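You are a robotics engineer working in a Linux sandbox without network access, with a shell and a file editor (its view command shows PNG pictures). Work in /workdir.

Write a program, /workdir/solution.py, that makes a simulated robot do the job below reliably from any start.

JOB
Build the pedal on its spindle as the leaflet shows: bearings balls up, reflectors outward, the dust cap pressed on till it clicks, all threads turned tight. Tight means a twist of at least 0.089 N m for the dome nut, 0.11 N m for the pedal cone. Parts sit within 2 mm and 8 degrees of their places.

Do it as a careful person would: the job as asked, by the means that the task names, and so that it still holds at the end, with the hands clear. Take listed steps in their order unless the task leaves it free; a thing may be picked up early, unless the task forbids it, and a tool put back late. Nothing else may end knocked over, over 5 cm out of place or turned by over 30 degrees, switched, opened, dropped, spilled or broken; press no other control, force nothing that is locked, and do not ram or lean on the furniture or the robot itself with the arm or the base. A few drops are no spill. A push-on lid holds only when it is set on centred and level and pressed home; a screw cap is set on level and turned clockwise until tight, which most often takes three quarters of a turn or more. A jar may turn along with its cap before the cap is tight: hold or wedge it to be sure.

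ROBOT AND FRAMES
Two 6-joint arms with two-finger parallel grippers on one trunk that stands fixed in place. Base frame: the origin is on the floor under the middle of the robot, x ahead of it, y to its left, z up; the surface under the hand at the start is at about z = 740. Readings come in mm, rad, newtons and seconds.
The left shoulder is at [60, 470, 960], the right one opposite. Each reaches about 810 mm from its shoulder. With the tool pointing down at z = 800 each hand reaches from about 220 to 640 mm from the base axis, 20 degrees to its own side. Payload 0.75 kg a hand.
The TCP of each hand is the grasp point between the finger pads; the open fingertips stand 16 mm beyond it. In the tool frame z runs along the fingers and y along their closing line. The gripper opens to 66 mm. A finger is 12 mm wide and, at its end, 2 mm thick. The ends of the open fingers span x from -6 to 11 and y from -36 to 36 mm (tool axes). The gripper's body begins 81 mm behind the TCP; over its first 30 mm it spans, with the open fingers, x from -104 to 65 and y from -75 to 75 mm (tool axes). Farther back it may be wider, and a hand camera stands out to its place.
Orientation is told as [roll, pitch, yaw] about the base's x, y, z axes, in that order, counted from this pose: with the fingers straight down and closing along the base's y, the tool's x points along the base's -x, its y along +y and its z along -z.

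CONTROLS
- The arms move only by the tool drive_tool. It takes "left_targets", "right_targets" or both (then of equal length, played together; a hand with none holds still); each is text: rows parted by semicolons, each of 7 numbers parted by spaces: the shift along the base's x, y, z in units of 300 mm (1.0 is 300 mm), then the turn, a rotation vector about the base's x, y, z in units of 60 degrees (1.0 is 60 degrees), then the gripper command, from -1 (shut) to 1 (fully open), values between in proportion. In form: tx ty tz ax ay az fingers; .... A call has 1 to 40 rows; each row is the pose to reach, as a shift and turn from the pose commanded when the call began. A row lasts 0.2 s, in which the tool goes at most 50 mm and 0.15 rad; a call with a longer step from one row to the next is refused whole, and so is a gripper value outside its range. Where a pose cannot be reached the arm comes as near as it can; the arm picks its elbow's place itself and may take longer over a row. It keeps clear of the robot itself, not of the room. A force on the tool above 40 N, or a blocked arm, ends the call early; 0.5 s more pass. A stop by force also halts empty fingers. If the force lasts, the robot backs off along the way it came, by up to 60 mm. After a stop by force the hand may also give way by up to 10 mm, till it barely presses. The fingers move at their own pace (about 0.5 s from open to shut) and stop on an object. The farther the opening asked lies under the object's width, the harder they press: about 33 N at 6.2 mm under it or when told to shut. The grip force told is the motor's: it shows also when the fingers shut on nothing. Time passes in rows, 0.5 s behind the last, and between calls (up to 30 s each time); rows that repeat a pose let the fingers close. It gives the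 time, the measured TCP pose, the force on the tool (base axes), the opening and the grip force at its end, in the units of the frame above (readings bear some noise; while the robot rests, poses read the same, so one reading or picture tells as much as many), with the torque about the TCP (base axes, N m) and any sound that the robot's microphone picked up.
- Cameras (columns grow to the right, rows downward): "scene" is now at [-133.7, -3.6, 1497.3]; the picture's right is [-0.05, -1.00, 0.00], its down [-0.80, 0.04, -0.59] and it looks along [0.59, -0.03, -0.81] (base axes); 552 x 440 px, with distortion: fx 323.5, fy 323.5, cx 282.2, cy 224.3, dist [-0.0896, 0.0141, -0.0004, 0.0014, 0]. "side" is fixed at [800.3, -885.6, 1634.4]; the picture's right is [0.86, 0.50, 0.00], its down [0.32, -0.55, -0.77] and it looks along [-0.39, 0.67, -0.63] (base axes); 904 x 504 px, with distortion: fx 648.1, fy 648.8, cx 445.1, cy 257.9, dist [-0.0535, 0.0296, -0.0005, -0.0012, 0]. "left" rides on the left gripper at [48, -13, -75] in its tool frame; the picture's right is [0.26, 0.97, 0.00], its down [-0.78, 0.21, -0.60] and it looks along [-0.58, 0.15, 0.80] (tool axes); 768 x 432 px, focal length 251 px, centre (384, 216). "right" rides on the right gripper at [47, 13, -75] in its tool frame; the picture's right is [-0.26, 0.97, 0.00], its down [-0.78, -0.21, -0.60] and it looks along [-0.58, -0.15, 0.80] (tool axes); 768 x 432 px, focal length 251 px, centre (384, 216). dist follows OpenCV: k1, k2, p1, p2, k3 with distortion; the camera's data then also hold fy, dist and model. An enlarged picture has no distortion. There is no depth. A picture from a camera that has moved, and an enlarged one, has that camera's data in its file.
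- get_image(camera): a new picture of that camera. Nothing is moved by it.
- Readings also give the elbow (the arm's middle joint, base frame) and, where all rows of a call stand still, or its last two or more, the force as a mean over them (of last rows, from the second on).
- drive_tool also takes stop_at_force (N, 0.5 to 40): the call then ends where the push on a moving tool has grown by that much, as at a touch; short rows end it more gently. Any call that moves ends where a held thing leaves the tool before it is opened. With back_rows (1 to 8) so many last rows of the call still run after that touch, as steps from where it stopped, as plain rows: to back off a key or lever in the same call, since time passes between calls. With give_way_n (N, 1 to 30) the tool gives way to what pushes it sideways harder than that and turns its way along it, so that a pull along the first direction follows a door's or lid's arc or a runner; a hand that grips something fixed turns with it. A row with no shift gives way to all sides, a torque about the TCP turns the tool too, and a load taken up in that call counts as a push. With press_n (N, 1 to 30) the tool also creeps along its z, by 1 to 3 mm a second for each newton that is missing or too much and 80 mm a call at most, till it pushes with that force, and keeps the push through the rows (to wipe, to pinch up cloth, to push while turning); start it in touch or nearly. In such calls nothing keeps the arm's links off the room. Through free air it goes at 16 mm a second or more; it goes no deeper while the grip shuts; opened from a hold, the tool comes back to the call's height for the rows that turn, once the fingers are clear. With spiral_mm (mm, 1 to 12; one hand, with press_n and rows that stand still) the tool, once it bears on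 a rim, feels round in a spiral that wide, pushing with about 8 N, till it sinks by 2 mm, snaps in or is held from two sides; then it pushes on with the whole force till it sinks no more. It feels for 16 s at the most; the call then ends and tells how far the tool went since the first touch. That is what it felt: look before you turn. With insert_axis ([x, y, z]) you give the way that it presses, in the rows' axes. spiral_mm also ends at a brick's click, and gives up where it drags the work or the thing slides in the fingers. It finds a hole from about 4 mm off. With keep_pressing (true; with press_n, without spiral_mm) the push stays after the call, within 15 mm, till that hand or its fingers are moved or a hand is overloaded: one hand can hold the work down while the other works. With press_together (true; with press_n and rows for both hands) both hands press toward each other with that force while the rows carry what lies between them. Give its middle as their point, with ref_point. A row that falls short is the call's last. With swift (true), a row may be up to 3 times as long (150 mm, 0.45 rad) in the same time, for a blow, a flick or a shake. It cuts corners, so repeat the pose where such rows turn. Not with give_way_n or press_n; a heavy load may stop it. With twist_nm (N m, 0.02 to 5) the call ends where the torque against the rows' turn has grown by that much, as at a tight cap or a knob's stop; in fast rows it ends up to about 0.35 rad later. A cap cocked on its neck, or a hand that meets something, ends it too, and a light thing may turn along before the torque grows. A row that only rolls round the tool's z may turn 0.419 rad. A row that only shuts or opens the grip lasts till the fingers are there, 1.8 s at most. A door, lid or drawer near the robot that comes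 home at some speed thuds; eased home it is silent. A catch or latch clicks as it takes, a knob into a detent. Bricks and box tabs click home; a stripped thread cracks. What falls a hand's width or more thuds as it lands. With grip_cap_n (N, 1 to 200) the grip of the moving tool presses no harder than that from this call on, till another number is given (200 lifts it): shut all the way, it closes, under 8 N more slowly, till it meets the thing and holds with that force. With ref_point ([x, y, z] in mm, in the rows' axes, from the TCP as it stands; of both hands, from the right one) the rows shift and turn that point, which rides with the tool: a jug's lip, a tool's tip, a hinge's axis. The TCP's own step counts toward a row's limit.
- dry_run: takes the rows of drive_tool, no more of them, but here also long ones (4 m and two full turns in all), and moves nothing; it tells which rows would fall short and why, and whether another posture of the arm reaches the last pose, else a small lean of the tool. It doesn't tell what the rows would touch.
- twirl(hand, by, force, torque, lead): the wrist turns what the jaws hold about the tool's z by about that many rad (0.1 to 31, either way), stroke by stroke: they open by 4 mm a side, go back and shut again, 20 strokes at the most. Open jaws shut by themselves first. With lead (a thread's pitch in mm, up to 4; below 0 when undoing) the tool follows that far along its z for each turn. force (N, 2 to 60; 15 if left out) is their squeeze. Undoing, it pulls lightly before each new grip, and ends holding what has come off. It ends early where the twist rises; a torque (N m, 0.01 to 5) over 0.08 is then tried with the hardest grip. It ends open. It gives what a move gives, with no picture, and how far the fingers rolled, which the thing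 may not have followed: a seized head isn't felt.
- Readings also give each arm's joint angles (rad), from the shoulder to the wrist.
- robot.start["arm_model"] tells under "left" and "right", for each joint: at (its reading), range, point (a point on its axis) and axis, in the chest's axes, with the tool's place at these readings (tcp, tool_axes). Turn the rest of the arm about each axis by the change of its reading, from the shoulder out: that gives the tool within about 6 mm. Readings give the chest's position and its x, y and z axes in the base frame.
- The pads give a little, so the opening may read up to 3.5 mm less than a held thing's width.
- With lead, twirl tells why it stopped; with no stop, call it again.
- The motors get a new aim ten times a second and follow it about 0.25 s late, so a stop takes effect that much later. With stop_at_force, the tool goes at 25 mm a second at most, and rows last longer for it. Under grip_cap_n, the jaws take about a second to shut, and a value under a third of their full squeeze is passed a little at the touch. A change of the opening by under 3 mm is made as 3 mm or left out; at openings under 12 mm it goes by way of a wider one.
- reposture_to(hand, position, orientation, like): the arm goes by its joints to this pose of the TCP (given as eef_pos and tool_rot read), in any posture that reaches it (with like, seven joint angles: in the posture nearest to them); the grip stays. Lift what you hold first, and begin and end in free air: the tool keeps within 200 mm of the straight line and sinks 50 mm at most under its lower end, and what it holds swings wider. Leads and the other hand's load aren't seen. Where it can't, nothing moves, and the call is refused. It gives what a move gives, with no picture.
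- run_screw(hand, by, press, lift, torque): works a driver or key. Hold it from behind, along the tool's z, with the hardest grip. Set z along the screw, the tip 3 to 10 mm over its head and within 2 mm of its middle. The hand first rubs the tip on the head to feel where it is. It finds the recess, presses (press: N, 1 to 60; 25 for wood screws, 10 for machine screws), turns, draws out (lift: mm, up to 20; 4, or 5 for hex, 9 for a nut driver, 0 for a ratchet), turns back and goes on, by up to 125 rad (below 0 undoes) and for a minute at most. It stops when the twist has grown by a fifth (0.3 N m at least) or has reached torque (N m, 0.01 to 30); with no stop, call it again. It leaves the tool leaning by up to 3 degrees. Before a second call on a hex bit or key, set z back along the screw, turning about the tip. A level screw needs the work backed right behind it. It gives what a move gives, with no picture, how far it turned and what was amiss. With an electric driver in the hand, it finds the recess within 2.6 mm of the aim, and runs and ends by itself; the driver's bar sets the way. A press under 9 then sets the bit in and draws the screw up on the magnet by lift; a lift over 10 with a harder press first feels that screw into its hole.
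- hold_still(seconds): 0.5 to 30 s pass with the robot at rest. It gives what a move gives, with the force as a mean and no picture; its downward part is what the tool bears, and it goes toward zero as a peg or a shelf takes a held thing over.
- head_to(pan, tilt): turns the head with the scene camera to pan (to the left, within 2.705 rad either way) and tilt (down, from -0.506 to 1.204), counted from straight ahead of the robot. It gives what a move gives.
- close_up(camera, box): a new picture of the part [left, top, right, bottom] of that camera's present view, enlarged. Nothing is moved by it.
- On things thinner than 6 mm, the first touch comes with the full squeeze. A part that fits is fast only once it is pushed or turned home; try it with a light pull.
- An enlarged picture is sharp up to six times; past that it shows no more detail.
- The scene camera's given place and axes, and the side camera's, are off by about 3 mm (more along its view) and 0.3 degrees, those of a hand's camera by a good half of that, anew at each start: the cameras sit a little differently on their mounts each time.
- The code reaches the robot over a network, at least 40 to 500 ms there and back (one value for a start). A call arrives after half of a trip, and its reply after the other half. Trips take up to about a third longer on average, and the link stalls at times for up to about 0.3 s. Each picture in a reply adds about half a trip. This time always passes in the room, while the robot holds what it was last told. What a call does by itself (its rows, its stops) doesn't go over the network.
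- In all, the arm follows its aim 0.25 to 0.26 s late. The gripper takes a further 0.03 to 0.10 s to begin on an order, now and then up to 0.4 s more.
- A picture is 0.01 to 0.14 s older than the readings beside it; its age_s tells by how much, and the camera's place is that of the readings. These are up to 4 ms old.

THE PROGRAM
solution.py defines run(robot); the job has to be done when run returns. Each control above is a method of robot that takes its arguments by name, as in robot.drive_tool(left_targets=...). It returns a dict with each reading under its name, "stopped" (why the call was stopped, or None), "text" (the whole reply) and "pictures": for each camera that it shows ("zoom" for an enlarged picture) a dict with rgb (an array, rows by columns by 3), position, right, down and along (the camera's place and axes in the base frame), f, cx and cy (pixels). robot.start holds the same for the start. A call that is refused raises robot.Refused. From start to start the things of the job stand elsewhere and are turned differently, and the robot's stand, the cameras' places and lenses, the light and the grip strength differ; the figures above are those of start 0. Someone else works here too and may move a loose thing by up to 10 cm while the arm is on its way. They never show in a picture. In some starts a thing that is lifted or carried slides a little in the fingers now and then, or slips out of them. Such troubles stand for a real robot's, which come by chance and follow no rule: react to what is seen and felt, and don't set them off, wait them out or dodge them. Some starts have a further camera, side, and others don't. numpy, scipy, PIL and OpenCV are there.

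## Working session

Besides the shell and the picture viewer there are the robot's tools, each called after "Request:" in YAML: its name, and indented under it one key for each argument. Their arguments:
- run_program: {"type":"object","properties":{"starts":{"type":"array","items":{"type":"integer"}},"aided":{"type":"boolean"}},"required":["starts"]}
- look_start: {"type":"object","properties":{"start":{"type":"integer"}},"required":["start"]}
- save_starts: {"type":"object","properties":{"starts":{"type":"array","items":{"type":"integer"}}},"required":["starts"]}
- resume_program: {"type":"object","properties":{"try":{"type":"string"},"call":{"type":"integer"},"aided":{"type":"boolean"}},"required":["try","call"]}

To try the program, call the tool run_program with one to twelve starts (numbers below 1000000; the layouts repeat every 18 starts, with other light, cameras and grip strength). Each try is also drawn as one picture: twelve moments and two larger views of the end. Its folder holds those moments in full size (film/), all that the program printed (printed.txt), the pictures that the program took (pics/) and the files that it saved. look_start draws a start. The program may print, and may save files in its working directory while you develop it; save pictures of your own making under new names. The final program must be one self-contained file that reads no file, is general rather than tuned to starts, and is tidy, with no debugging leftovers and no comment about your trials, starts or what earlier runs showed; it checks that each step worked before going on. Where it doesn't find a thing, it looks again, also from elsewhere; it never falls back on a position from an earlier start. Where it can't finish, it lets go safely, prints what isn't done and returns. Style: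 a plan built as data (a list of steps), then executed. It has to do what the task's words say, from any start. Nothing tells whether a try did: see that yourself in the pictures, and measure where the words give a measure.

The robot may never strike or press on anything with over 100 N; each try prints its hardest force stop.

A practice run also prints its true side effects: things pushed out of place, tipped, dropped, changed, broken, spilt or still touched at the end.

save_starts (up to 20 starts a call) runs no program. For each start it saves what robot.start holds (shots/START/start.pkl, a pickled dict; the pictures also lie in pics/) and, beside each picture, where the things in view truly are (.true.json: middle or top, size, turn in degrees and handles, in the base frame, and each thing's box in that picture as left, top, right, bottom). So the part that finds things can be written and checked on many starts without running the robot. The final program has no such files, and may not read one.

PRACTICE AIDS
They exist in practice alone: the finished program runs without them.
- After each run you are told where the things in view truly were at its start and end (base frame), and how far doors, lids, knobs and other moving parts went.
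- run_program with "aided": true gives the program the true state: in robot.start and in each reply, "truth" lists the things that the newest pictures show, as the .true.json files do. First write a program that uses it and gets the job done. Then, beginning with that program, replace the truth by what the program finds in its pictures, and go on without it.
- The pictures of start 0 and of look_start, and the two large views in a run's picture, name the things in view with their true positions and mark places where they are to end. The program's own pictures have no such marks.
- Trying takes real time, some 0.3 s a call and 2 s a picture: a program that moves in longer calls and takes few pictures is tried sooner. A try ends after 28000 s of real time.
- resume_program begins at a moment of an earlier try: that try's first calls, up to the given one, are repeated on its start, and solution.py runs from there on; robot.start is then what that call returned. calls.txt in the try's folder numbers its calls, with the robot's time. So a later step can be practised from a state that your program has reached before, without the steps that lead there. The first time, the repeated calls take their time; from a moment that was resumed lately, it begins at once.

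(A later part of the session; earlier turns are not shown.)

```bash
cd /workdir && cat src/40_arm.py
```

```text
# ---------------------------------------------------------------- the arms

FLANGE = ry(-np.pi / 2) @ TOOL_DOWN
JOINT_LOW = np.array([-2.6, -1.2, 0.62, -1.5, 0.35, -2.85])
JOINT_HIGH = np.array([2.6, 1.16, 2.7, 1.5, 2.1, 2.85])
FULL_OPENING = 66.0
FINGER_TIP = 16.5
GRIPPER = gripper_shape()
COMPLIANCE = 1 / np.array([130e3, 265e3, 230e3, 120e3, 120e3, 15e3])
FINGERS = {side: finger_shape(side) for side in (1, -1)}


class Trouble(Exception):
    """A step did not go as it should."""


def expect(stopped):
    if stopped:
        raise Trouble(stopped)


def fingers_at(opening):
    """Both fingers, in the tool's axes."""
    return [Body(shape, pose((0, side * opening / 2, 0))) for side, shape in FINGERS.items()]


def enlarged(robot, camera, lens, points):
    """An enlarged picture that holds these points, which are given in the camera's axes."""
    pixels = np.clip(lens.project(points), 0, lens.size)
    low, high = pixels.min(0), pixels.max(0)
    half = lens.size * max(1 / 6, *((high - low) / lens.size)) / 2
    middle = np.clip((low + high) / 2, half, lens.size - half)
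    box = [int(round(value)) for value in (*(middle - half), *(middle + half))]
    return Picture(robot.close_up(camera=camera, box=box)["pictures"]["zoom"])


class Linkage:
    """An arm's geometry, and a filter that learns how the real hand strays from the one it reads."""

    # joint offsets, sag under load, twist of the hand, shift of the table, twist at this posture
    SPREAD = np.r_[[0.025] * 6, [0.02] * 4, [1.5] * 3, [0.01] * 3, [6, 6, 3], [0.8] * 3, [0.005] * 3]

    def __init__(self, shoulder):
        self.shoulder = np.array(shoulder, float)
        self.errors = np.zeros(len(self.SPREAD))
        self.doubt = np.diag(self.SPREAD ** 2)
        self.posture = np.zeros(6)

    def forward(self, q):
        upper = rz(q[0]) @ ry(q[1])
        fore = upper @ ry(q[2] - np.pi / 2)
        hand = fore @ rx(q[3]) @ ry(q[4]) @ rx(q[5])
        return pose(self.shoulder + upper @ [60, 0, 300] + 300 * fore[:, 0] + 200 * hand[:, 0], hand @ FLANGE)

    def wrist(self, frame):
        return frame[:3, 3] - 200 * frame[:3, 2] - self.shoulder

    def joints(self, frame):
        wrist, upper = self.wrist(frame), np.hypot(60, 300)
        span, waist = norm(wrist), np.arctan2(wrist[1], wrist[0])
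        rise = np.arcsin(wrist[2] / span)
        upper_rise = rise + np.arccos(min(1, (upper ** 2 + span ** 2 - 300 ** 2) / (2 * upper * span)))
        fore_rise = rise - np.arccos(min(1, (300 ** 2 + span ** 2 - upper ** 2) / (600 * span)))
        lift = np.arctan2(300, 60) - upper_rise
        m = (rz(waist) @ ry(-fore_rise)).T @ frame[:3, :3] @ FLANGE.T
        return np.array([waist, lift, np.pi / 2 - fore_rise - lift, np.arctan2(m[1, 0], -m[2, 0]),
                         np.arccos(np.clip(m[0, 0], -1, 1)), np.arctan2(m[0, 1], m[0, 2])])

    def jacobian(self, q, point=(0, 0, 0)):
        """The twist of a point of the hand for each joint's turn."""
        upper = rz(q[0]) @ ry(q[1])
        fore = upper @ ry(q[2] - np.pi / 2)
        hand, elbow = self.forward(q), self.shoulder + upper @ [60, 0, 300]
        axes = np.array([UP, upper[:, 1], upper[:, 1], fore[:, 0], fore @ rx(q[3])[:, 1], hand[:3, 2]])
        pivots = np.array([self.shoulder] * 2 + [elbow] + [elbow + 300 * fore[:, 0]] * 3)
        return np.c_[np.cross(axes, carry(hand, point) - pivots), axes].T

    def loads(self, q):
        """How hard gravity pulls at each joint, from about -1 to 1."""
        return -self.jacobian(q, (0, 0, -100))[2] / [500, 500, 300, 100, 100, 100]

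    def real(self, told, errors=None):
        e = self.errors if errors is None else errors
        q = self.joints(told)
        bent = self.forward(q + e[:6] + np.r_[0, e[6:10], 0] * self.loads(q)) @ inverse(self.forward(q)) @ told
        return nudged(shifted(bent @ nudged(np.eye(4), e[10:16]), e[16:19]), e[19:])

    def to_tell(self, real):
        told = real
        for _ in range(4):
            told = nudged(told, difference(real, self.real(told)))
        return told

    def _rates(self, told):
        here = self.real(told)
        return np.array([difference(self.real(told, self.errors + step), here) for step in np.diag(self.SPREAD / 100)]).T * 100 / self.SPREAD

    def foresee(self, told):
        """The real pose, and its covariance, after the arm has come to this reading."""
        q = self.joints(told)
        kept = np.r_[np.ones(19), np.full(6, np.exp(-0.05 - norm(q - self.posture)))]
        self.errors, self.posture = self.errors * kept, q
        self.doubt = self.doubt * np.outer(kept, kept) + np.diag((1 - kept ** 2) * self.SPREAD ** 2)
        rates = self._rates(told)
        return self.real(told), rates @ self.doubt @ rates.T

    def learn(self, told, real, covariance):
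        before = self.errors
        for _ in range(2):
            rates = self._rates(told)
            gain = self.doubt @ rates.T @ np.linalg.inv(rates @ self.doubt @ rates.T + covariance)
            self.errors = before + gain @ (difference(real, self.real(told)) + rates @ (self.errors - before))
        self.doubt = self.doubt - gain @ rates @ self.doubt

    def strain(self, real):
        """A cost that grows as the joints near their limits at this pose, and is infinite past them."""
        q = self.joints(real) - self.errors[:6]
        margins = np.minimum(q - JOINT_LOW, JOINT_HIGH - q)
        return np.exp(-margins / 0.12).sum() + 0.06 * q[5] ** 2 if margins.min() > 0 else np.inf

    def eased(self, told, limit=590.0):
        """The pose, leant about the fingers as far as the arm needs to reach it."""
        for _ in range(40):
            wrist = self.wrist(told)
            if norm(wrist) <= limit + 0.5:
                break
            told = nudged(told, np.r_[0, 0, 0, unit(np.cross(told[:3, 2], wrist)) * min(0.1, (norm(wrist) - limit) / 200)])
        return told


class Bands:
    """Each joint sticks within a band about its aim. A filter learns where the bands lie."""

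    # a stray of the commanded pose, the bands' middles, their half widths
    SPREAD = np.r_[np.zeros(6), np.array([1, 8, 5, 2, 3, 1, 0.6, 4, 2.5, 1.2, 1.2, 0.8]) / 1000]

    def __init__(self, linkage):
        self.linkage = linkage
        self.errors, self.doubt = np.zeros(12), np.diag(self.SPREAD ** 2)

    def aim(self, q, ways=0):
        """Where to aim joints that are to come to q in these directions, or to stay there."""
        loads = self.linkage.loads(q)
        middle = loads * [0, 0.03, 0.006, 0.004, 0.004, 0] + self.errors[:6]
        half = [0.0024, 0.004, 0.006, 0.003, 0.0045, 0.0035] + abs(loads) * [0, 0.016, 0, 0, 0, 0] + self.errors[6:]
        return q - middle + ways * half

    def reset_stray(self, spread):
        self.doubt = block_diag(spread, self.doubt[6:, 6:])

    def learn(self, before, wanted, reached, ways):
        """Learns from a move through free air, and tells by which twist the commanded pose was off."""
        self.doubt += np.diag(self.SPREAD ** 2) * (0.004 + 0.2 * min(1, norm(wanted - before)))
        back, driven = np.linalg.pinv(self.linkage.jacobian(wanted)), abs(ways) == 1
        scatter = back @ doubt(0.35, 0.35, 0.09, 0.09) @ back.T + np.diag(self.SPREAD[6:12] / 3) ** 2
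        miss = reached - wanted - 0.7 * np.sqrt(np.diag(scatter)) * ways * (ways * (reached - before) < 0.0005)
        rates = np.c_[back, np.eye(6), -np.diag(ways)][driven]
        expected = rates @ self.doubt @ rates.T + scatter[driven][:, driven]
        gain, limit = self.doubt @ rates.T @ np.linalg.inv(expected), 3 * np.sqrt(np.diag(expected))
        step = gain @ np.clip(miss[driven], -limit, limit)
        self.errors = np.clip(self.errors + step[6:], -2.5 * self.SPREAD[6:], 2.5 * self.SPREAD[6:])
        self.doubt -= gain @ rates @ self.doubt
        return step[:6]


class Arm:
    """Moves one arm, allowing for its sag and friction."""

    def __init__(self, robot, name):
        self.robot, self.name, self.side = robot, name, 1 if name == "left" else -1
        self.linkage = Linkage((60, 470 * self.side, 960))
        self.note(robot.start)
        self.command = self.told
        self.lens = Picture(robot.start["pictures"][name])
        self.mount = self.told_mount = inverse(self.told) @ self.lens.told
        self.opening = FULL_OPENING
        self.bands = Bands(self.linkage)
        self.part = self.load = None        # what it holds, and its shape in the tool's axes
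        self.home = pose((300, 480 * self.side, 1010), TOOL_DOWN)

    def read(self, key):
        return np.array(self.reply[f"{self.name}_{key}"], float)

    def note(self, reply):
        self.reply = reply
        self.told = pose(self.read("eef_pos"), Rotation.from_euler("xyz", self.read("tool_rot")).as_matrix() @ TOOL_DOWN)

    @property
    def q(self):
        return self.linkage.joints(self.told)

    @property
    def hand(self):
        return self.linkage.real(self.told)

    @property
    def gap(self):
        return float(self.read("finger_gap"))

    @property
    def twist(self):
        """The torque with which the wrist turns clockwise."""
        return -self.read("wrist_torque") @ self.told[:3, 2]

    def go_home(self):
        self.command = self.home
        self.bands.reset_stray(doubt(0, 0, 0, 0))
        self.note(self.robot.reposture_to(hand=self.name, position=list(self.home[:3, 3]), orientation=[0, 0, 0]))

    def take_over(self):
        """After a stop, the arm is aimed about where it stays put."""
        self.command = self.linkage.forward(self.bands.aim(self.q))
        self.bands.reset_stray(doubt(2, 4, 0.5, 0.3))

    def drive(self, frames, opening=None, turn=0.147, **options):
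        """Commands these poses in turn, then the opening. Tells why the arm stopped early, if it did."""
        dense, last = [], self.command
        for frame in frames:
            step = difference(frame, last)
            count = int(max(norm(step[:3]) / 49, norm(step[3:]) / turn)) + 1
            dense += [(nudged(last, step * (k + 1) / count), self.opening) for k in range(count)]
            last = frame
        if opening is not None:
            self.opening = float(np.clip(opening, 0, FULL_OPENING))
            dense.append((dense[-1][0], self.opening))
        for first in range(0, len(dense), 40):
            chunk = dense[first:first + 40]
            rows = [[*difference(frame, self.command) / np.repeat([300, 60 * DEG], 3), 2 * gap / FULL_OPENING - 1] for frame, gap in chunk]
            text = "; ".join(" ".join(f"{value:.6f}" for value in row) for row in rows)
            self.note(self.robot.drive_tool(**{f"{self.name}_targets": text}, **options))
            self.command = chunk[-1][0]
            if self.reply["stopped"]:
                self.take_over()
                return self.reply["stopped"]
        return None

    def follow(self, path, free=True, push=(0, 0, 0), **options):
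        """Takes the joints along the path, against a push in N; free tells that nothing is touched on the way."""
        path = np.vstack([self.q, path])
        ways = np.clip(np.diff(path, axis=0) / 0.0003, -1, 1)
        if len(path) > 2:
            ways = np.vstack([0.8 * ways[0], ways])
        aims = [self.bands.aim(q, way) + COMPLIANCE * (np.array(push) @ self.linkage.jacobian(q, (0, 0, FINGER_TIP))[:3])
                for q, way in zip(path[-len(ways):], ways)]
        stopped = self.drive([self.linkage.forward(q) for q in aims], **options)
        if free and not stopped:
            self.command = nudged(self.command, self.bands.learn(path[0], path[-1], self.q, ways[-1]))
        return stopped

    def route(self, *goals):
        """The joints' path for a quick move by way of these poses."""
        linkage, path = self.linkage, [self.q]
        for goal in goals:
            start, end = path[-1], linkage.joints(linkage.eased(linkage.to_tell(linkage.eased(goal, 594)), 596))
            frames = linkage.forward(start), linkage.forward(end)
            count = int(max(norm(frames[1][:3, 3] - frames[0][:3, 3]) / 32, max(abs(end - start)) / 0.13)) + 1
            for share in np.arange(1, count + 1) / count:
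                frame = linkage.forward(start + share * (end - start))
                frame[:3, 3] = frames[0][:3, 3] + share * (frames[1][:3, 3] - frames[0][:3, 3])
                path.append(linkage.joints(linkage.eased(frame, 596)))
        path.insert(-1, 0.2 * path[-2] + 0.8 * path[-1])
        return path[1:]

    def glide(self, goal, pace=5.0, **options):
        """A slow, straight move; the pace is in mm a row."""
        start = self.hand
        way = difference(goal, start)
        count = int(max(norm(way[:3]), 150 * norm(way[3:])) / pace) + 1
        frames = [nudged(start, way * (k + 1) / count) for k in range(count)]
        return self.follow([self.linkage.joints(self.linkage.eased(self.linkage.to_tell(frame), 597)) for frame in frames], **options)

    def miss(self, goal, point):
        """The twist about a point of the hand that would bring the hand to the goal."""
        return difference(goal @ pose(point), self.hand @ pose(point))

    def trim(self, wanted, rates):
        """One small step with as few joints as will do, since each that moves adds its own scatter."""
        steps = []
        for count in range(1, 7):
            for chosen in map(list, itertools.combinations(range(6), count)):
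                step = np.zeros(6)
                step[chosen] = np.linalg.lstsq(rates[:, chosen], wanted, rcond=None)[0]
                steps.append((np.sum((rates @ step - wanted) ** 2) + 0.35 * (count + (2 in chosen)), step))
        return self.follow([self.q + min(steps, key=lambda option: option[0])[1]])

    def settle(self, goal, point=(0, 0, FINGER_TIP), across=0.6, up=0.8, tilt=0.9, tries=14):
        """Steps until a point of the hand is where the goal puts it; up counts along the shoulder's swing.

        Tells whether it was there from the first.
        """
        scale = np.diag(1 / np.array([across, across, up, tilt * DEG, tilt * DEG, 0.7 * DEG]))
        swing = self.linkage.jacobian(self.q, point)[:3, 1]
        scale[:2, 2] = -swing[:2] / swing[2] / across
        for attempt in range(tries):
            shares = scale @ self.miss(goal, point)
            if max(norm(shares[:2]), abs(shares[2]), norm(shares[3:])) < 1 + 0.05 * attempt:
                return attempt == 0
            expect(self.trim(shares, scale @ self.linkage.jacobian(self.q, point)))
        return False

    def swung_up(self, hand, point, height):
        """The hand's pose when the shoulder alone has raised a point of it by this height."""
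        q = self.linkage.joints(hand)
        q[1] += height / self.linkage.jacobian(q, point)[2, 1]
        return self.linkage.forward(q)

    def dip(self, point, depth):
        """Lowers a point of the hand by the shoulder alone, which keeps it best on its line. If held up, it pushes lightly."""
        level = carry(self.told, point)[2] - depth
        for more in (0.5, 3.0):
            left = carry(self.told, point)[2] - level
            if left > 1.5:
                expect(self.follow([self.linkage.joints(self.swung_up(self.told, point, -(left + more) * k / 3)) for k in (1, 2, 3)], free=False))

    def roll(self, angle, pace=0.4, sink=0.0, **options):
        """Turns the wrist alone, clockwise, by so many rad a row; the hand may sink as it turns."""
        count = int(abs(angle) / pace) + 1
        frames = [self.command @ pose((0, 0, share * sink), rz(share * angle)) for share in np.arange(1, count + 1) / count]
        return self.drive(frames, turn=pace, **options)

    def set_fingers(self, opening, bearing=0.0):
        """Relaxes the joints first, or the fingers' jolt would set them sliding. The hand may bear down with so many N."""
        for _ in range(3):
            if not self.follow([self.q], free=False, push=-bearing * UP, opening=opening):
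                return

    def picture(self, points=None):
        """A picture from the hand's camera, enlarged on these points if any are given."""
        if points is None:
            picture = Picture(self.robot.get_image(camera=self.name)["pictures"][self.name])
        else:
            picture = enlarged(self.robot, self.name, self.lens, carry(inverse(self.hand @ self.mount), points))
        told = picture.told @ inverse(self.told_mount)
        if norm(difference(told, self.told) * [1, 1, 1, 100, 100, 100]) > 0.7:
            self.told = told
        return picture

    def sight(self, pictures):
        """The hand camera's pictures, from where it is thought to be."""
        hand, covariance = self.linkage.foresee(self.told)
        riders = [body.moved(inverse(self.mount) @ body.pose) for body in fingers_at(self.gap) + [self.load] if body]
        return Sight(pictures, hand @ self.mount, doubt_at(covariance, hand[:3, :3] @ self.mount[:3, 3]), riders)

    def align_camera(self):
        """Finds by the fingers' edges how the camera sits on the hand."""
        picture = self.picture(carry(self.hand, [(0, side * (self.gap / 2 + 17), 0) for side in FINGERS]))
        view = self.told_mount[:3, 2]
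        spread = doubt(1.1, 1.1, 0.1, 0.1) + block_diag(6 * np.outer(view, view), np.zeros((3, 3)))
        sight = Sight([picture], self.told_mount, spread)
        if settle_on(sight, fingers_at(self.gap), sight) > 0.7:
            self.mount = sight.pose
```

```bash
cd /workdir && cat src/25_models.py src/50_bench.py
```

```text
# ---------------------------------------------------------------- the kit

WOOD, RED, GREEN, BLUE, BRASS, AMBER, PALE, BLACK, STEEL = range(9)
# Log brightness, red over green and green over blue against the table's wood; then how far each strays.
MATERIALS = np.array([
    [0.00, 0.00, 0.00, 0.30, 0.05, 0.05], [-0.38, 0.45, -0.15, 0.35, 0.10, 0.08],
    [-0.40, -0.30, -0.14, 0.35, 0.08, 0.07], [-0.26, -0.59, -0.70, 0.40, 0.20, 0.20],
    [-0.50, 0.24, 0.35, 0.45, 0.16, 0.25], [-0.55, 0.41, 0.75, 0.40, 0.13, 0.25],
    [0.00, -0.09, -0.19, 0.45, 0.08, 0.06], [-1.25, -0.07, -0.20, 0.55, 0.12, 0.10],
    [-0.35, -0.03, -0.15, 0.50, 0.11, 0.07]], np.float32)
TABLE = 740.0
MAT = np.array([249.6, 189.6, 9.0])
STUD_OFFSET = 32.0
THREAD_PITCH = 1.0


def mat_shape(pegs, stands):
    """A mat with its pegs (x, y, radius, height) and stands (x, y, length, width, height), about the middle of its top."""
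    shape = Shape(7.0).prism(rectangle(0, 0, *MAT[:2]), -MAT[2], 0, 1.0, (0.3, 0, 1)).coat(RED, 120)
    for x, y, radius, height in pegs:
        shape.lathe(x, y, [(radius, 0), (radius, height - 0.8), (radius - 0.8, height)], (0.15, 0.2, 0))
    for *outline, height in stands:
        shape.prism(rectangle(*outline), 0, height, 0, (0.3, 0, 0.5))
    return shape


def small_mat_shape():
    pegs = [(-92, -3, 2.5, 5), (-42, -3, 2.5, 5), (80, -3, 3.6, 5.5), (-60, 57, 11, 3.7)]
    shape = mat_shape(pegs, [(45, 55, 10, 19, 12), (93, 55, 10, 19, 12)])
    for x, y, radius in ((-92, -62, 8), (-35, -62, 8), (20, -3, 8), (25, -62, 5), (80, -62, 5)):
        shape.drum(x, y, 0, 8, radius).drum(x, y, 8, 11, radius / 2)
    return shape.ring_patch(-92, -62, 11.3, 9, BLUE, count=30)


def large_mat_shape():
    pegs = [(28, -45, 2.6, 15.5), (92, -45, 2.6, 15.5), (40, 55, 4.5, 15.5)]
    shape = mat_shape(pegs, [(-62, 55, 80, 25.5, 10)]).solid(rectangle(-66, -45, 80, 25.5), 0, 10)
    return shape.ring_patch(-86, -45, 13, 6, PALE).ring_patch(-46, -45, 13, 6, PALE)


def platform_shape():
    """The front of the robot's own platform."""
    return Shape(12.0).prism(rectangle(83, 0, 200, 1300), 780, 834)


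def leaflet_shape(width=408.0, length=303.0, lean=30.0):
    """A board that leans back toward +x from the middle of its foot."""
    corners = np.array([(0, y, z + length / 2) for y, z in rectangle(0, 0, width, length)]) @ ry(lean * DEG).T
    shape, front = Shape(10.0).hull(np.vstack([corners, corners * (1, 1.07, 1) + (4, 0, 0)])), ry(lean * DEG) @ (-1, 0, 0)
    for a, b in zip(corners, np.roll(corners, 1, 0)):
        shape.line(a, b, front, front)
    return shape.coat(PALE, 200)


def jig_shape(length=130.0, width=96.0, height=21.8, label=(-39.0, 62.5, 11.3), cradle=(32.0, 12.0, 40.2), bed=42.0, lip=(3.6, 46.7),
              collar=(10.6, 33.7), shaft=(4.95, 115.0), tip=(4.0, 2.95, 129.0)):
    shape = Shape(4.0).prism(rectangle(0, 0, length, width), 0, height, 1.5, (0.2, 0.5, 1)).coat(GREEN, 100)
    shape.prism(rectangle(0, *label), height, height, 0, (0, 0, 1), solid=False)
    shape.patch([(x, label[0], height) for x in (-28, -25, -22, 22, 25, 28)], UP, PALE)
    for x in (-cradle[0], cradle[0]):
        shape.prism(rectangle(x, 0, *cradle[1:]), height, bed, 0.8, (0.3, 0.7, 1))
        for side in (-1, 1):
            shape.prism(rectangle(x, side * (cradle[2] - lip[0]) / 2, cradle[1], lip[0]), bed - 1, lip[1], 0.8, (0, 0.3, 0.7))
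    shape.lathe(0, 0, [(collar[0], collar[1] - 3.5), collar], (0, 1.5))
    return shape.lathe(0, 0, [(shaft[0], collar[1]), shaft, (tip[0], shaft[1] + 1), (tip[0], tip[2] - 1), tip[1:]], (0.5, 0, 0, 0.5, 1))


def seal_shape(radius=12.0, hole=5.3, height=3.0, bevel=0.4):
    shape = Shape(2.0).lathe(0, 0, [(radius - bevel, 0), (radius, bevel), (radius, height - bevel), (radius - bevel, height)], (0, 1, 1, 0.3))
    return shape.circle(0, 0, height - bevel + 0.3, hole).ring_patch(0, 0, height, 9, BLUE)


def bearing_shape(radius=10.43, hole=5.2, cage=3.65):
    shape = Shape(2.0).lathe(0, 0, [(radius, 0), (radius, cage)], (0.7, 1))
    return shape.circle(0, 0, cage, hole, weight=1.5).ring_patch(0, 0, cage / 2, radius, BRASS, 0).ring_patch(0, 0, cage, radius - 0.5, BRASS)


def washer_shape(radius=7.96, hole=3.39, height=1.6):
    return Shape(1.5).lathe(0, 0, [(radius, 0), (radius, height)], (0.1, 1)).circle(0, 0, height, hole).ring_patch(0, 0, height, 5.7, PALE)


def nut_shape(corner=7.55, hexagon=7.95, dome=6.22, centre=7.7):
    shape = Shape(1.5).prism(polygon(0, 0, corner, 6, np.pi / 6), 0, hexagon, 0, (0.7, 0.5, 1)).ring_patch(0, 0, centre + 0.77 * dome, 0.64 * dome, BRASS, 50)
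    shape.ring_patch(0, 0, hexagon / 2, 0.87 * corner, BRASS, 0, 6)
    return shape.ball(0, 0, centre, dome, hexagon).drum(0, 0, hexagon, centre + 0.5 * dome, 0.87 * dome).drum(0, 0, hexagon, centre + 0.85 * dome, 0.55 * dome)


def cone_shape(radius=10.7, face=10.25, hole=4.28, height=9.2, bevel=0.67):
    shape = Shape(1.8).lathe(0, 0, [(face, 0), (radius, bevel), (radius, height - bevel), (face, height)], (0.6, 1, 1, 0.6))
    shape.circle(0, 0, height, hole, weight=2).circle(0, 0, 0, hole, (-90, -90), 2)
    return shape.ring_patch(0, 0, height, 7.2, STEEL).ring_patch(0, 0, 0, 7.2, STEEL, -90).ring_patch(0, 0, height / 2, radius, STEEL, 0, 24)


def cap_shape(radius=14.74, face=12.76, side=17.0, height=19.0):
    shape = Shape(2.0).lathe(0, 0, [(radius, 0), (radius, side), (face, height)], (0.7, 1, 0.7))
    return shape.ring_patch(0, 0, height, 9, BLACK).ring_patch(0, 0, side / 2, radius, BLACK, 0)


def barrel_shape(radius=8.94, hole=5.4, height=66.0, bevel=0.45, mouth=0.8):
    shape = Shape(2.0).lathe(0, 0, [(radius, 0), (radius, height - bevel), (radius - bevel, height)], (0.7, 2, 0))
    shape.solids.pop()
    return shape.circle(0, 0, height - mouth, hole, weight=2).ring_patch(0, 0, height, 7.3, PALE)


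def block_shape(back=-11.0, front=13.9, width=24.0, height=66.0, hole=3.34, slot=(7.07, 12.0, 14.1), mouth=9.6):
    """Its origin is under the hole, and its slot faces +x."""
    w, (floor, lip, s), m = width / 2, slot, mouth / 2
    half = [(back, -w), (front, -w), (front, -m), (lip, -m), (lip, -s / 2), (floor, -s / 2)]
    shape = Shape(2.0).prism(rectangle((back + front) / 2, 0, front - back, width), 0, height, 0, (0.7, 0.4, 0)).coat(BLACK)
    shape.prism(half + [(x, -y) for x, y in half[::-1]], height, height, 0, (0, 0, 1.3), solid=False)
    return shape.circle(0, 0, height, hole, weight=1.5)


def reflector_shape(thickness=3.85, width=12.7, height=60.0):
    return Shape(2.0).prism(rectangle(0, 0, thickness, width), 0, height, 0, (1.5, 0.6, 2)).coat(AMBER)


def strip_shape(straight, radius, thickness, hole):
    """The round-ended strip of both end plates."""
    shape = Shape(2.5)
    for z, slopes, up in ((0, (-90, 0), -UP), (thickness, (0, 90), UP)):
        for side in (-1, 1):
            shape.line((-straight, side * radius, z), (straight, side * radius, z), (0, side, 0), up, weight=1 if z else 0.3)
            shape.circle(side * straight, 0, z, radius, slopes, 1 if z else 0.3, (-90 * side, -90 * side + 180))
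        shape.circle(0, 0, z, hole, (slopes[0] + slopes[1],) * 2, 1.5)
    ends = [[side * straight, 0] + radius * heading(a - side * np.pi / 2)[:2] for side in (1, -1) for a in np.linspace(0, np.pi, 7)]
    return shape.solid(ends, 0, thickness).coat(STEEL)


def studded_plate_shape(straight=31.9, radius=15.7, thickness=3.0, hole=5.26, offset=32.0, stud=2.95, face=2.0, height=80.6, tab=(32.0, 13.7, 14.0, 2.0, 6.5)):
    shape = strip_shape(straight, radius, thickness, hole)
    for side in (-1, 1):
        shape.lathe(side * offset, 0, [(stud, thickness), (stud, height - 0.8), (face, height)], (0.3, 0.5, 0.7))
        for z in (20, 45, 70):
            shape.ring_patch(side * offset, 0, z, stud, STEEL, 0, 8)
        for edge in (-1, 1):
            shape.prism(rectangle(side * tab[0], edge * tab[1], *tab[2:4]), thickness, tab[4], 0, (0, 0, 0.3))
    return shape


def outer_plate_shape(straight=31.9, radius=15.7, thickness=3.0, hole=5.26, offset=32.0, eye=3.25, cup=(12.6, 11.0, 6.7)):
    shape = strip_shape(straight, radius, thickness, hole)
    for side in (-1, 1):
        shape.circle(side * offset, 0, thickness, eye, weight=1.5)
    shape.drum(0, 0, thickness, 8.0, cup[0])
    return shape.circle(0, 0, cup[2], cup[0], weight=0.4).circle(0, 0, cup[2], cup[1], weight=0.4).circle(0, 0, thickness, cup[0], (0, 0), 0.4)


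def finger_shape(side):
    """One finger in the tool's axes, as it stands when the gripper is shut."""
    def spots(*rows):
        return np.array(rows, float) * [1, side, 1]

    end = spots((-1.25, -0.13, 16.6), (8.6, -0.03, 17.05), (8.6, 2.4, 16.0), (-1.25, 2.0, 16.0))
    knee = spots((-22.45, 5.76, -43), (20.55, 5.76, -43), (20.55, 27.8, -43), (-22.45, 27.8, -43))
    root = spots(*itertools.product((-26, 30), (7, 30), (-53, -82)))
    shape = Shape(1.5).hull(np.vstack([end, knee])).hull(np.vstack([knee, root])).line(end[0], end[1], -UP, weight=3)
    for k in (0, 2):
        shape.line(end[k], 0.4 * end[k] + 0.6 * knee[k], -UP)
    return shape


def gripper_shape():
    """The gripper without its fingers, in the tool's axes: rail, housing, camera, wrist and palm."""
    shape = Shape(10.0)
    for x0, x1, width, low, high in ((-38, 38, 150, -111, -81), (-106, 0, 52, -165, -81), (36, 66, 50, -100, -71), (-30, 30, 74, -230, -111), (-22, 22, 44, -81, -77)):
        shape.solid(rectangle((x0 + x1) / 2, 0, x1 - x0, width), low, high)
    return shape


@dataclass(eq=False)
class Grip:
    """A way to hold a part, told in its own axes."""
    point: tuple            # where the pads meet it
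    width: float
    slack: float            # how much less deep will do
    period: float = 0.0     # the fingers close along y turned by the phase and any number of periods; 0 is any turn
    phase: float = 0.0
    cost: float = 0.0
    fits: bool = True       # whether the part can go on the pedal when held so


@dataclass(eq=False)
class Kind:
    name: str
    shape: Shape
    grips: list
    period: float = 0.0         # the turn after which it looks the same; 0 if it is round
    sides: tuple = ()           # how it can lie other than upright
    tip: float = 40 * DEG       # from this tilt it falls upright
    reversible: bool = False    # whether both ends are alike
    threaded: bool = False
    squeeze: float = 9.0        # how far under its width the fingers are told to shut
    drop: float = 8.0           # how far above its seat it may be let go
    top: tuple = None           # the height at which the fingertips press it home, and their opening

    @property
    def radius(self):
        return norm(self.shape.corners[:, :2], axis=1).max()


WHOLE, HALF, QUARTER, SIXTH = 2 * np.pi, np.pi, np.pi / 2, np.pi / 3
JIG = Kind("jig", jig_shape(), [Grip((0, 0, 28.5), 21.2, 0.0)], HALF)
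SEAL = Kind("seal", seal_shape(), [Grip((0, 0, 1.5), 24.0, 3.5)], reversible=True, drop=-3, top=(3.0, 13.5))
BEARING = Kind("bearing", bearing_shape(), [Grip((0, 0, 2.0), 20.9, 3.0)], top=(5.2, 13.0))
STUDDED_PLATE = Kind("studded plate", studded_plate_shape(), [Grip((0, 0, 1.5), 31.4, 3.5, HALF)] + [
    Grip((x, 0, 62.0), 5.9, 3.0, HALF, QUARTER, 1.0, False) for x in (-STUD_OFFSET, STUD_OFFSET)], HALF, (rx(99 * DEG),), 28 * DEG, top=(3.0, 16.0))
BARREL = Kind("barrel", barrel_shape(), [Grip((0, 0, 55.0), 17.9, 3.0)], 0, (rx(QUARTER),), 0, True, squeeze=3.5, top=(66.0, 13.0))
BLOCK = Kind("tread block", block_shape(), [Grip((0, 0, 55.0), 24.0, 3.0, HALF), Grip((1.45, 0, 55.0), 24.9, 3.0, HALF, QUARTER, 1.0, False)],
             WHOLE, tuple(rx(QUARTER) @ rz(k * QUARTER) for k in range(4)), 0, squeeze=3.5, top=(66.0, 14.0))
REFLECTOR = Kind("reflector", reflector_shape(), [Grip((0, 0, 53.0), 12.7, 3.0, HALF)], HALF, (ry(QUARTER),), 0, True, squeeze=3.5, drop=17, top=(60.0, 3.0))
OUTER_PLATE = Kind("outer plate", outer_plate_shape(), [Grip((0, 0, 1.5), 31.4, 3.5, HALF)], HALF, top=(8.0, 22.0))
WASHER = Kind("washer", washer_shape(), [Grip((0, 0, 1.6), 15.9, 3.0)], reversible=True, top=(1.6, 9.5))
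NUT = Kind("dome nut", nut_shape(), [Grip((0, 0, 6.4), 13.1, 1.5, SIXTH, QUARTER)], SIXTH, (ry(QUARTER),), 25 * DEG, threaded=True)
CONE = Kind("cone", cone_shape(), [Grip((0, 0, 6.0), 21.4, 2.0)], 0, (rx(QUARTER),), reversible=True, threaded=True)
CAP = Kind("dust cap", cap_shape(), [Grip((0, 0, 9.0), 29.5, 3.0)], top=(19.0, 12.5))

# What each mat holds, the most striking first, with the places of the posts that some parts are kept on.
KIT = [
    (large_mat_shape(), [(BLOCK, []), (BLOCK, []), (OUTER_PLATE, [(-66, -45, 10)]), (STUDDED_PLATE, []), (BARREL, [])]),
    (small_mat_shape(), [(REFLECTOR, [(45, 55, 0)]), (REFLECTOR, [(93, 55, 0)]), (SEAL, [(-92, -62, 8.3)]),
                         (BEARING, [(-35, -62, 8.3)]), (BEARING, [(20, -3, 8.3)]), (WASHER, [(25, -62, 8.8)]),
                         (WASHER, [(80, -62, 8.8)]), (CAP, []), (NUT, []), (NUT, []), (CONE, [])])]


@dataclass(eq=False)
class Part(Body):
    kind: Kind = None
    perches: list = field(default_factory=list)
    seat: np.ndarray = None     # its pose on the jig, once it is fitted

    def adopt(self, body):
        """Takes over a fitted body's pose; of two like ends, the upper one counts as the top."""
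        self.pose, self.spread, self.support = body.pose, body.spread, body.support
        if self.kind.reversible and body.pose[2, 2] < -0.3:
            middle = pose(self.shape.bounds[0])
            self.pose = body.pose @ middle @ pose(axes=ry(HALF)) @ inverse(middle)


# ---------------------------------------------------------------- what is on the table

WORK_AREA = np.vstack([(470, 0, TABLE) + box(500, 1000, 0), (850, 0, TABLE + 270)])
FOUND = 0.42


class Bench:
    """What is known of the things on the table, and the looking that keeps it true."""

    def __init__(self, robot):
        self.robot = robot
        self.arms = [Arm(robot, name) for name in ("left", "right")]
        self.lens = Picture(robot.start["pictures"]["scene"])
        self.ground, self.furniture, self.parts = Ground(), [Body(platform_shape(), pose())], []
        self.head = self.jig = self.foreign = None

    @property
    def fitted(self):
        return [part for part in self.parts if part.seat is not None]

    def bodies(self, *without):
        """Everything that stands on the table."""
        left_out = [*without, *(arm.part for arm in self.arms)]
        return [body for body in (self.jig, *self.ground.mats, *self.furniture, *self.parts) if body and body not in left_out]

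    def glance(self, points):
        """The head camera's enlarged view of these points."""
        return Sight([enlarged(self.robot, "scene", self.lens, carry(inverse(self.head), points))], self.head)

    def survey(self):
        for arm in self.arms:
            arm.go_home()
        for pan, tilt in ((0.0, 0.92), (0.2, 0.82), (-0.2, 1.0)):
            self.robot.head_to(pan=pan, tilt=tilt)
            self.head = Picture(self.robot.get_image(camera="scene")["pictures"]["scene"]).told
            if self.find_landmarks():
                break
        else:
            raise Trouble("the jig and the two mats were not all found")
        for mat in self.ground.mats:
            sight = self.glance(carry(mat.pose, box(MAT[0] + 150, MAT[1] + 200, 90)))
            for kind, posts in dict(KIT)[mat.shape]:
                part = Part(kind.shape, mat.pose, name=kind.name, kind=kind, perches=[mat.pose @ pose(post) for post in posts])
                self.seek(part, sight)
                self.parts.append(part)
        self.foreign = KDTree(Finder(self.glance(WORK_AREA), self.ground, self.bodies(*self.furniture)).foreign())

    def find_landmarks(self):
        """Finds the jig, the mats and the leaflet, and by them corrects the head camera's pose."""
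        whole, found, plain_mat = self.glance(WORK_AREA), [], mat_shape([], [])
        for shape, period in ((JIG.shape, HALF), (plain_mat, HALF), (plain_mat, HALF), (leaflet_shape(), WHOLE)):
            found.append(Finder(whole, Ground(), self.furniture + found).find(shape, period))
        if min(body.support for body in found) < 0.15:
            return False
        for k, shapes in enumerate(([JIG.shape], dict(KIT), dict(KIT))):
            finder = Finder(self.glance(found[k].surroundings(25)), Ground(), self.furniture)
            options = [finder.refine(shape, found[k].pose @ upright(0, 0, 0, yaw), 3) for shape in shapes for yaw in (0, HALF)]
            found[k] = max(options, key=lambda body: body.support)
            whole.pictures.append(finder.picture)
        found, whole.spread = [body.moved(spread=doubt(5, 0, 0, 2)) for body in found], doubt(3, 4, 0.3, 0.3)
        fit([whole], found, self.furniture, (6, 4, 3, 3))
        jig, *mats, leaflet = (body.moved() for body in found)
        if min(body.support for body in (jig, *mats)) < 0.5 or mats[0].shape is mats[1].shape:
            return False
        self.head, self.ground, self.jig = whole.pose, Ground(mats), Part(jig.shape, jig.pose, name=JIG.name, kind=JIG)
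        self.furniture.append(leaflet)
        return True

    def match(self, part, sight):
        """The best match for the part in a picture."""
        finder, kind = Finder(sight, self.ground, self.bodies(part)), part.kind
        best = finder.find(kind.shape, kind.period, (), part.perches)
        if best.support < 0.55 and kind.sides:
            best = finder.find(kind.shape, kind.period, kind.sides, part.perches)
        return best

    def seek(self, part, sight):
        """Finds a part with the head camera: in this picture, else anywhere on the table."""
        areas = sorted(itertools.product((310, 560), (-400, -135, 135, 400), (TABLE,)), key=lambda middle: norm(middle - part.place))
        best = None
        for sight in itertools.chain([sight], (self.glance(middle + box(330, 350, 40)) for middle in areas)):
            body = self.match(part, sight)
            if 0.25 < body.support < 0.55:
                body = self.match(part, self.glance(body.surroundings(20)))
            best = body if best is None or body.support > best.support else best
            if best.support > FOUND:
                break
        if best.support < 0.33:
            raise Trouble(f"the {part.name} was not found")
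        part.adopt(best)

    def seek_jig(self):
        """Finds the jig anew with the head camera; what is fitted goes with it."""
        finder = Finder(self.glance(self.jig.surroundings(130)), Ground(), self.furniture)
        rough = finder.find(JIG.shape, HALF)
        finder = Finder(self.glance(rough.surroundings(25)), Ground(), self.furniture)
        turned = HALF * round((yaw_of(self.jig.pose) - yaw_of(rough.pose)) / HALF)
        best = max((finder.refine(JIG.shape, rough.pose @ upright(0, 0, 0, turned + yaw), 2) for yaw in (0, HALF)), key=lambda body: body.support)
        if best.support < 0.3:
            raise Trouble("the jig was not found")
        self.jig.pose = upright(*best.place[:2], TABLE, yaw_of(best.pose))
        for part in self.fitted:
            part.pose = self.jig.pose @ part.seat

    def guide(self, step):
        """What the step's part goes on."""
        return min((part for part in self.fitted if part.kind is step.guide), key=lambda part: abs(part.seat[0, 3] - step.x), default=self.jig)

    def landmark_near(self, point):
        return min([self.jig, *self.ground.mats], key=lambda body: body.gap(point[None])[0])

    def look(self, arm, anchor, close=None):
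        """Takes a picture and a close one of these points, and finds by the anchor where the hand is."""
        if arm.mount is arm.told_mount and not arm.load:
            arm.align_camera()
        sight, bodies = arm.sight([arm.picture()]), self.bodies()
        expected = sight.pose
        sight.spread = 2 * sight.spread
        if settle_on(sight, [anchor], sight, bodies) < 0.45:
            sight.pose = expected
        if close is not None:
            sight.pictures.append(arm.picture(carry(expected @ inverse(sight.pose), close)))
        aids = [body.moved(spread=doubt(1.5, 0.2, 0, 0.4)) for body in [self.jig, *self.ground.mats] if body is not anchor]
        aids += [part.moved(spread=doubt(0.3, 0.15, 0.2, 1)) for part in self.fitted if anchor is self.jig]
        covariance = fit([sight], [anchor, *aids], bodies, (6, 3, 3), {sight: expected})[sight]
        if anchor.support > 0.45:
            hand = sight.pose @ inverse(arm.mount)
            arm.linkage.learn(arm.told, hand, doubt_at(covariance, hand[:3, 3] - sight.pose[:3, 3]))
        sight.pose, sight.spread = arm.hand @ arm.mount, None
        return sight

    def refit(self, sight, part, spread, turns=1):
        """The part as it best fits the close picture; several turns of it may be tried."""
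        sight, middle = replace(sight, pictures=sight.pictures[-1:]), pose(part.shape.bounds[0])
        starts = [part.pose @ middle @ upright(0, 0, 0, k * part.kind.period / turns) @ inverse(middle) for k in range(turns)]
        best = max((part.moved(start, spread) for start in starts), key=lambda body: settle_on(sight, [body], body, self.bodies(part)))
        best.spread = fit([sight], [best], self.bodies(part), (3,), {best: part.pose} if turns == 1 else None)[best]
        return best

    def study(self, arm, part, afresh):
        """Looks at a part on the table from the hand, and corrects its pose."""
        if part is self.jig:
            self.look(arm, part)
            return
        sight = self.look(arm, self.landmark_near(part.place), part.surroundings(14 if afresh else 7))
        best = self.refit(sight, part, part.spread + doubt(2.5, 0.7, 0.4, 3 * bool(part.kind.period)), 4 if afresh and part.kind.period else 1)
        if best.support < 0.55 and afresh:
            best = max(best, self.match(part, sight), key=lambda body: body.support)
        if best.support < FOUND:
            raise Trouble(f"the {part.name} is not where it was")
        part.adopt(best)
```

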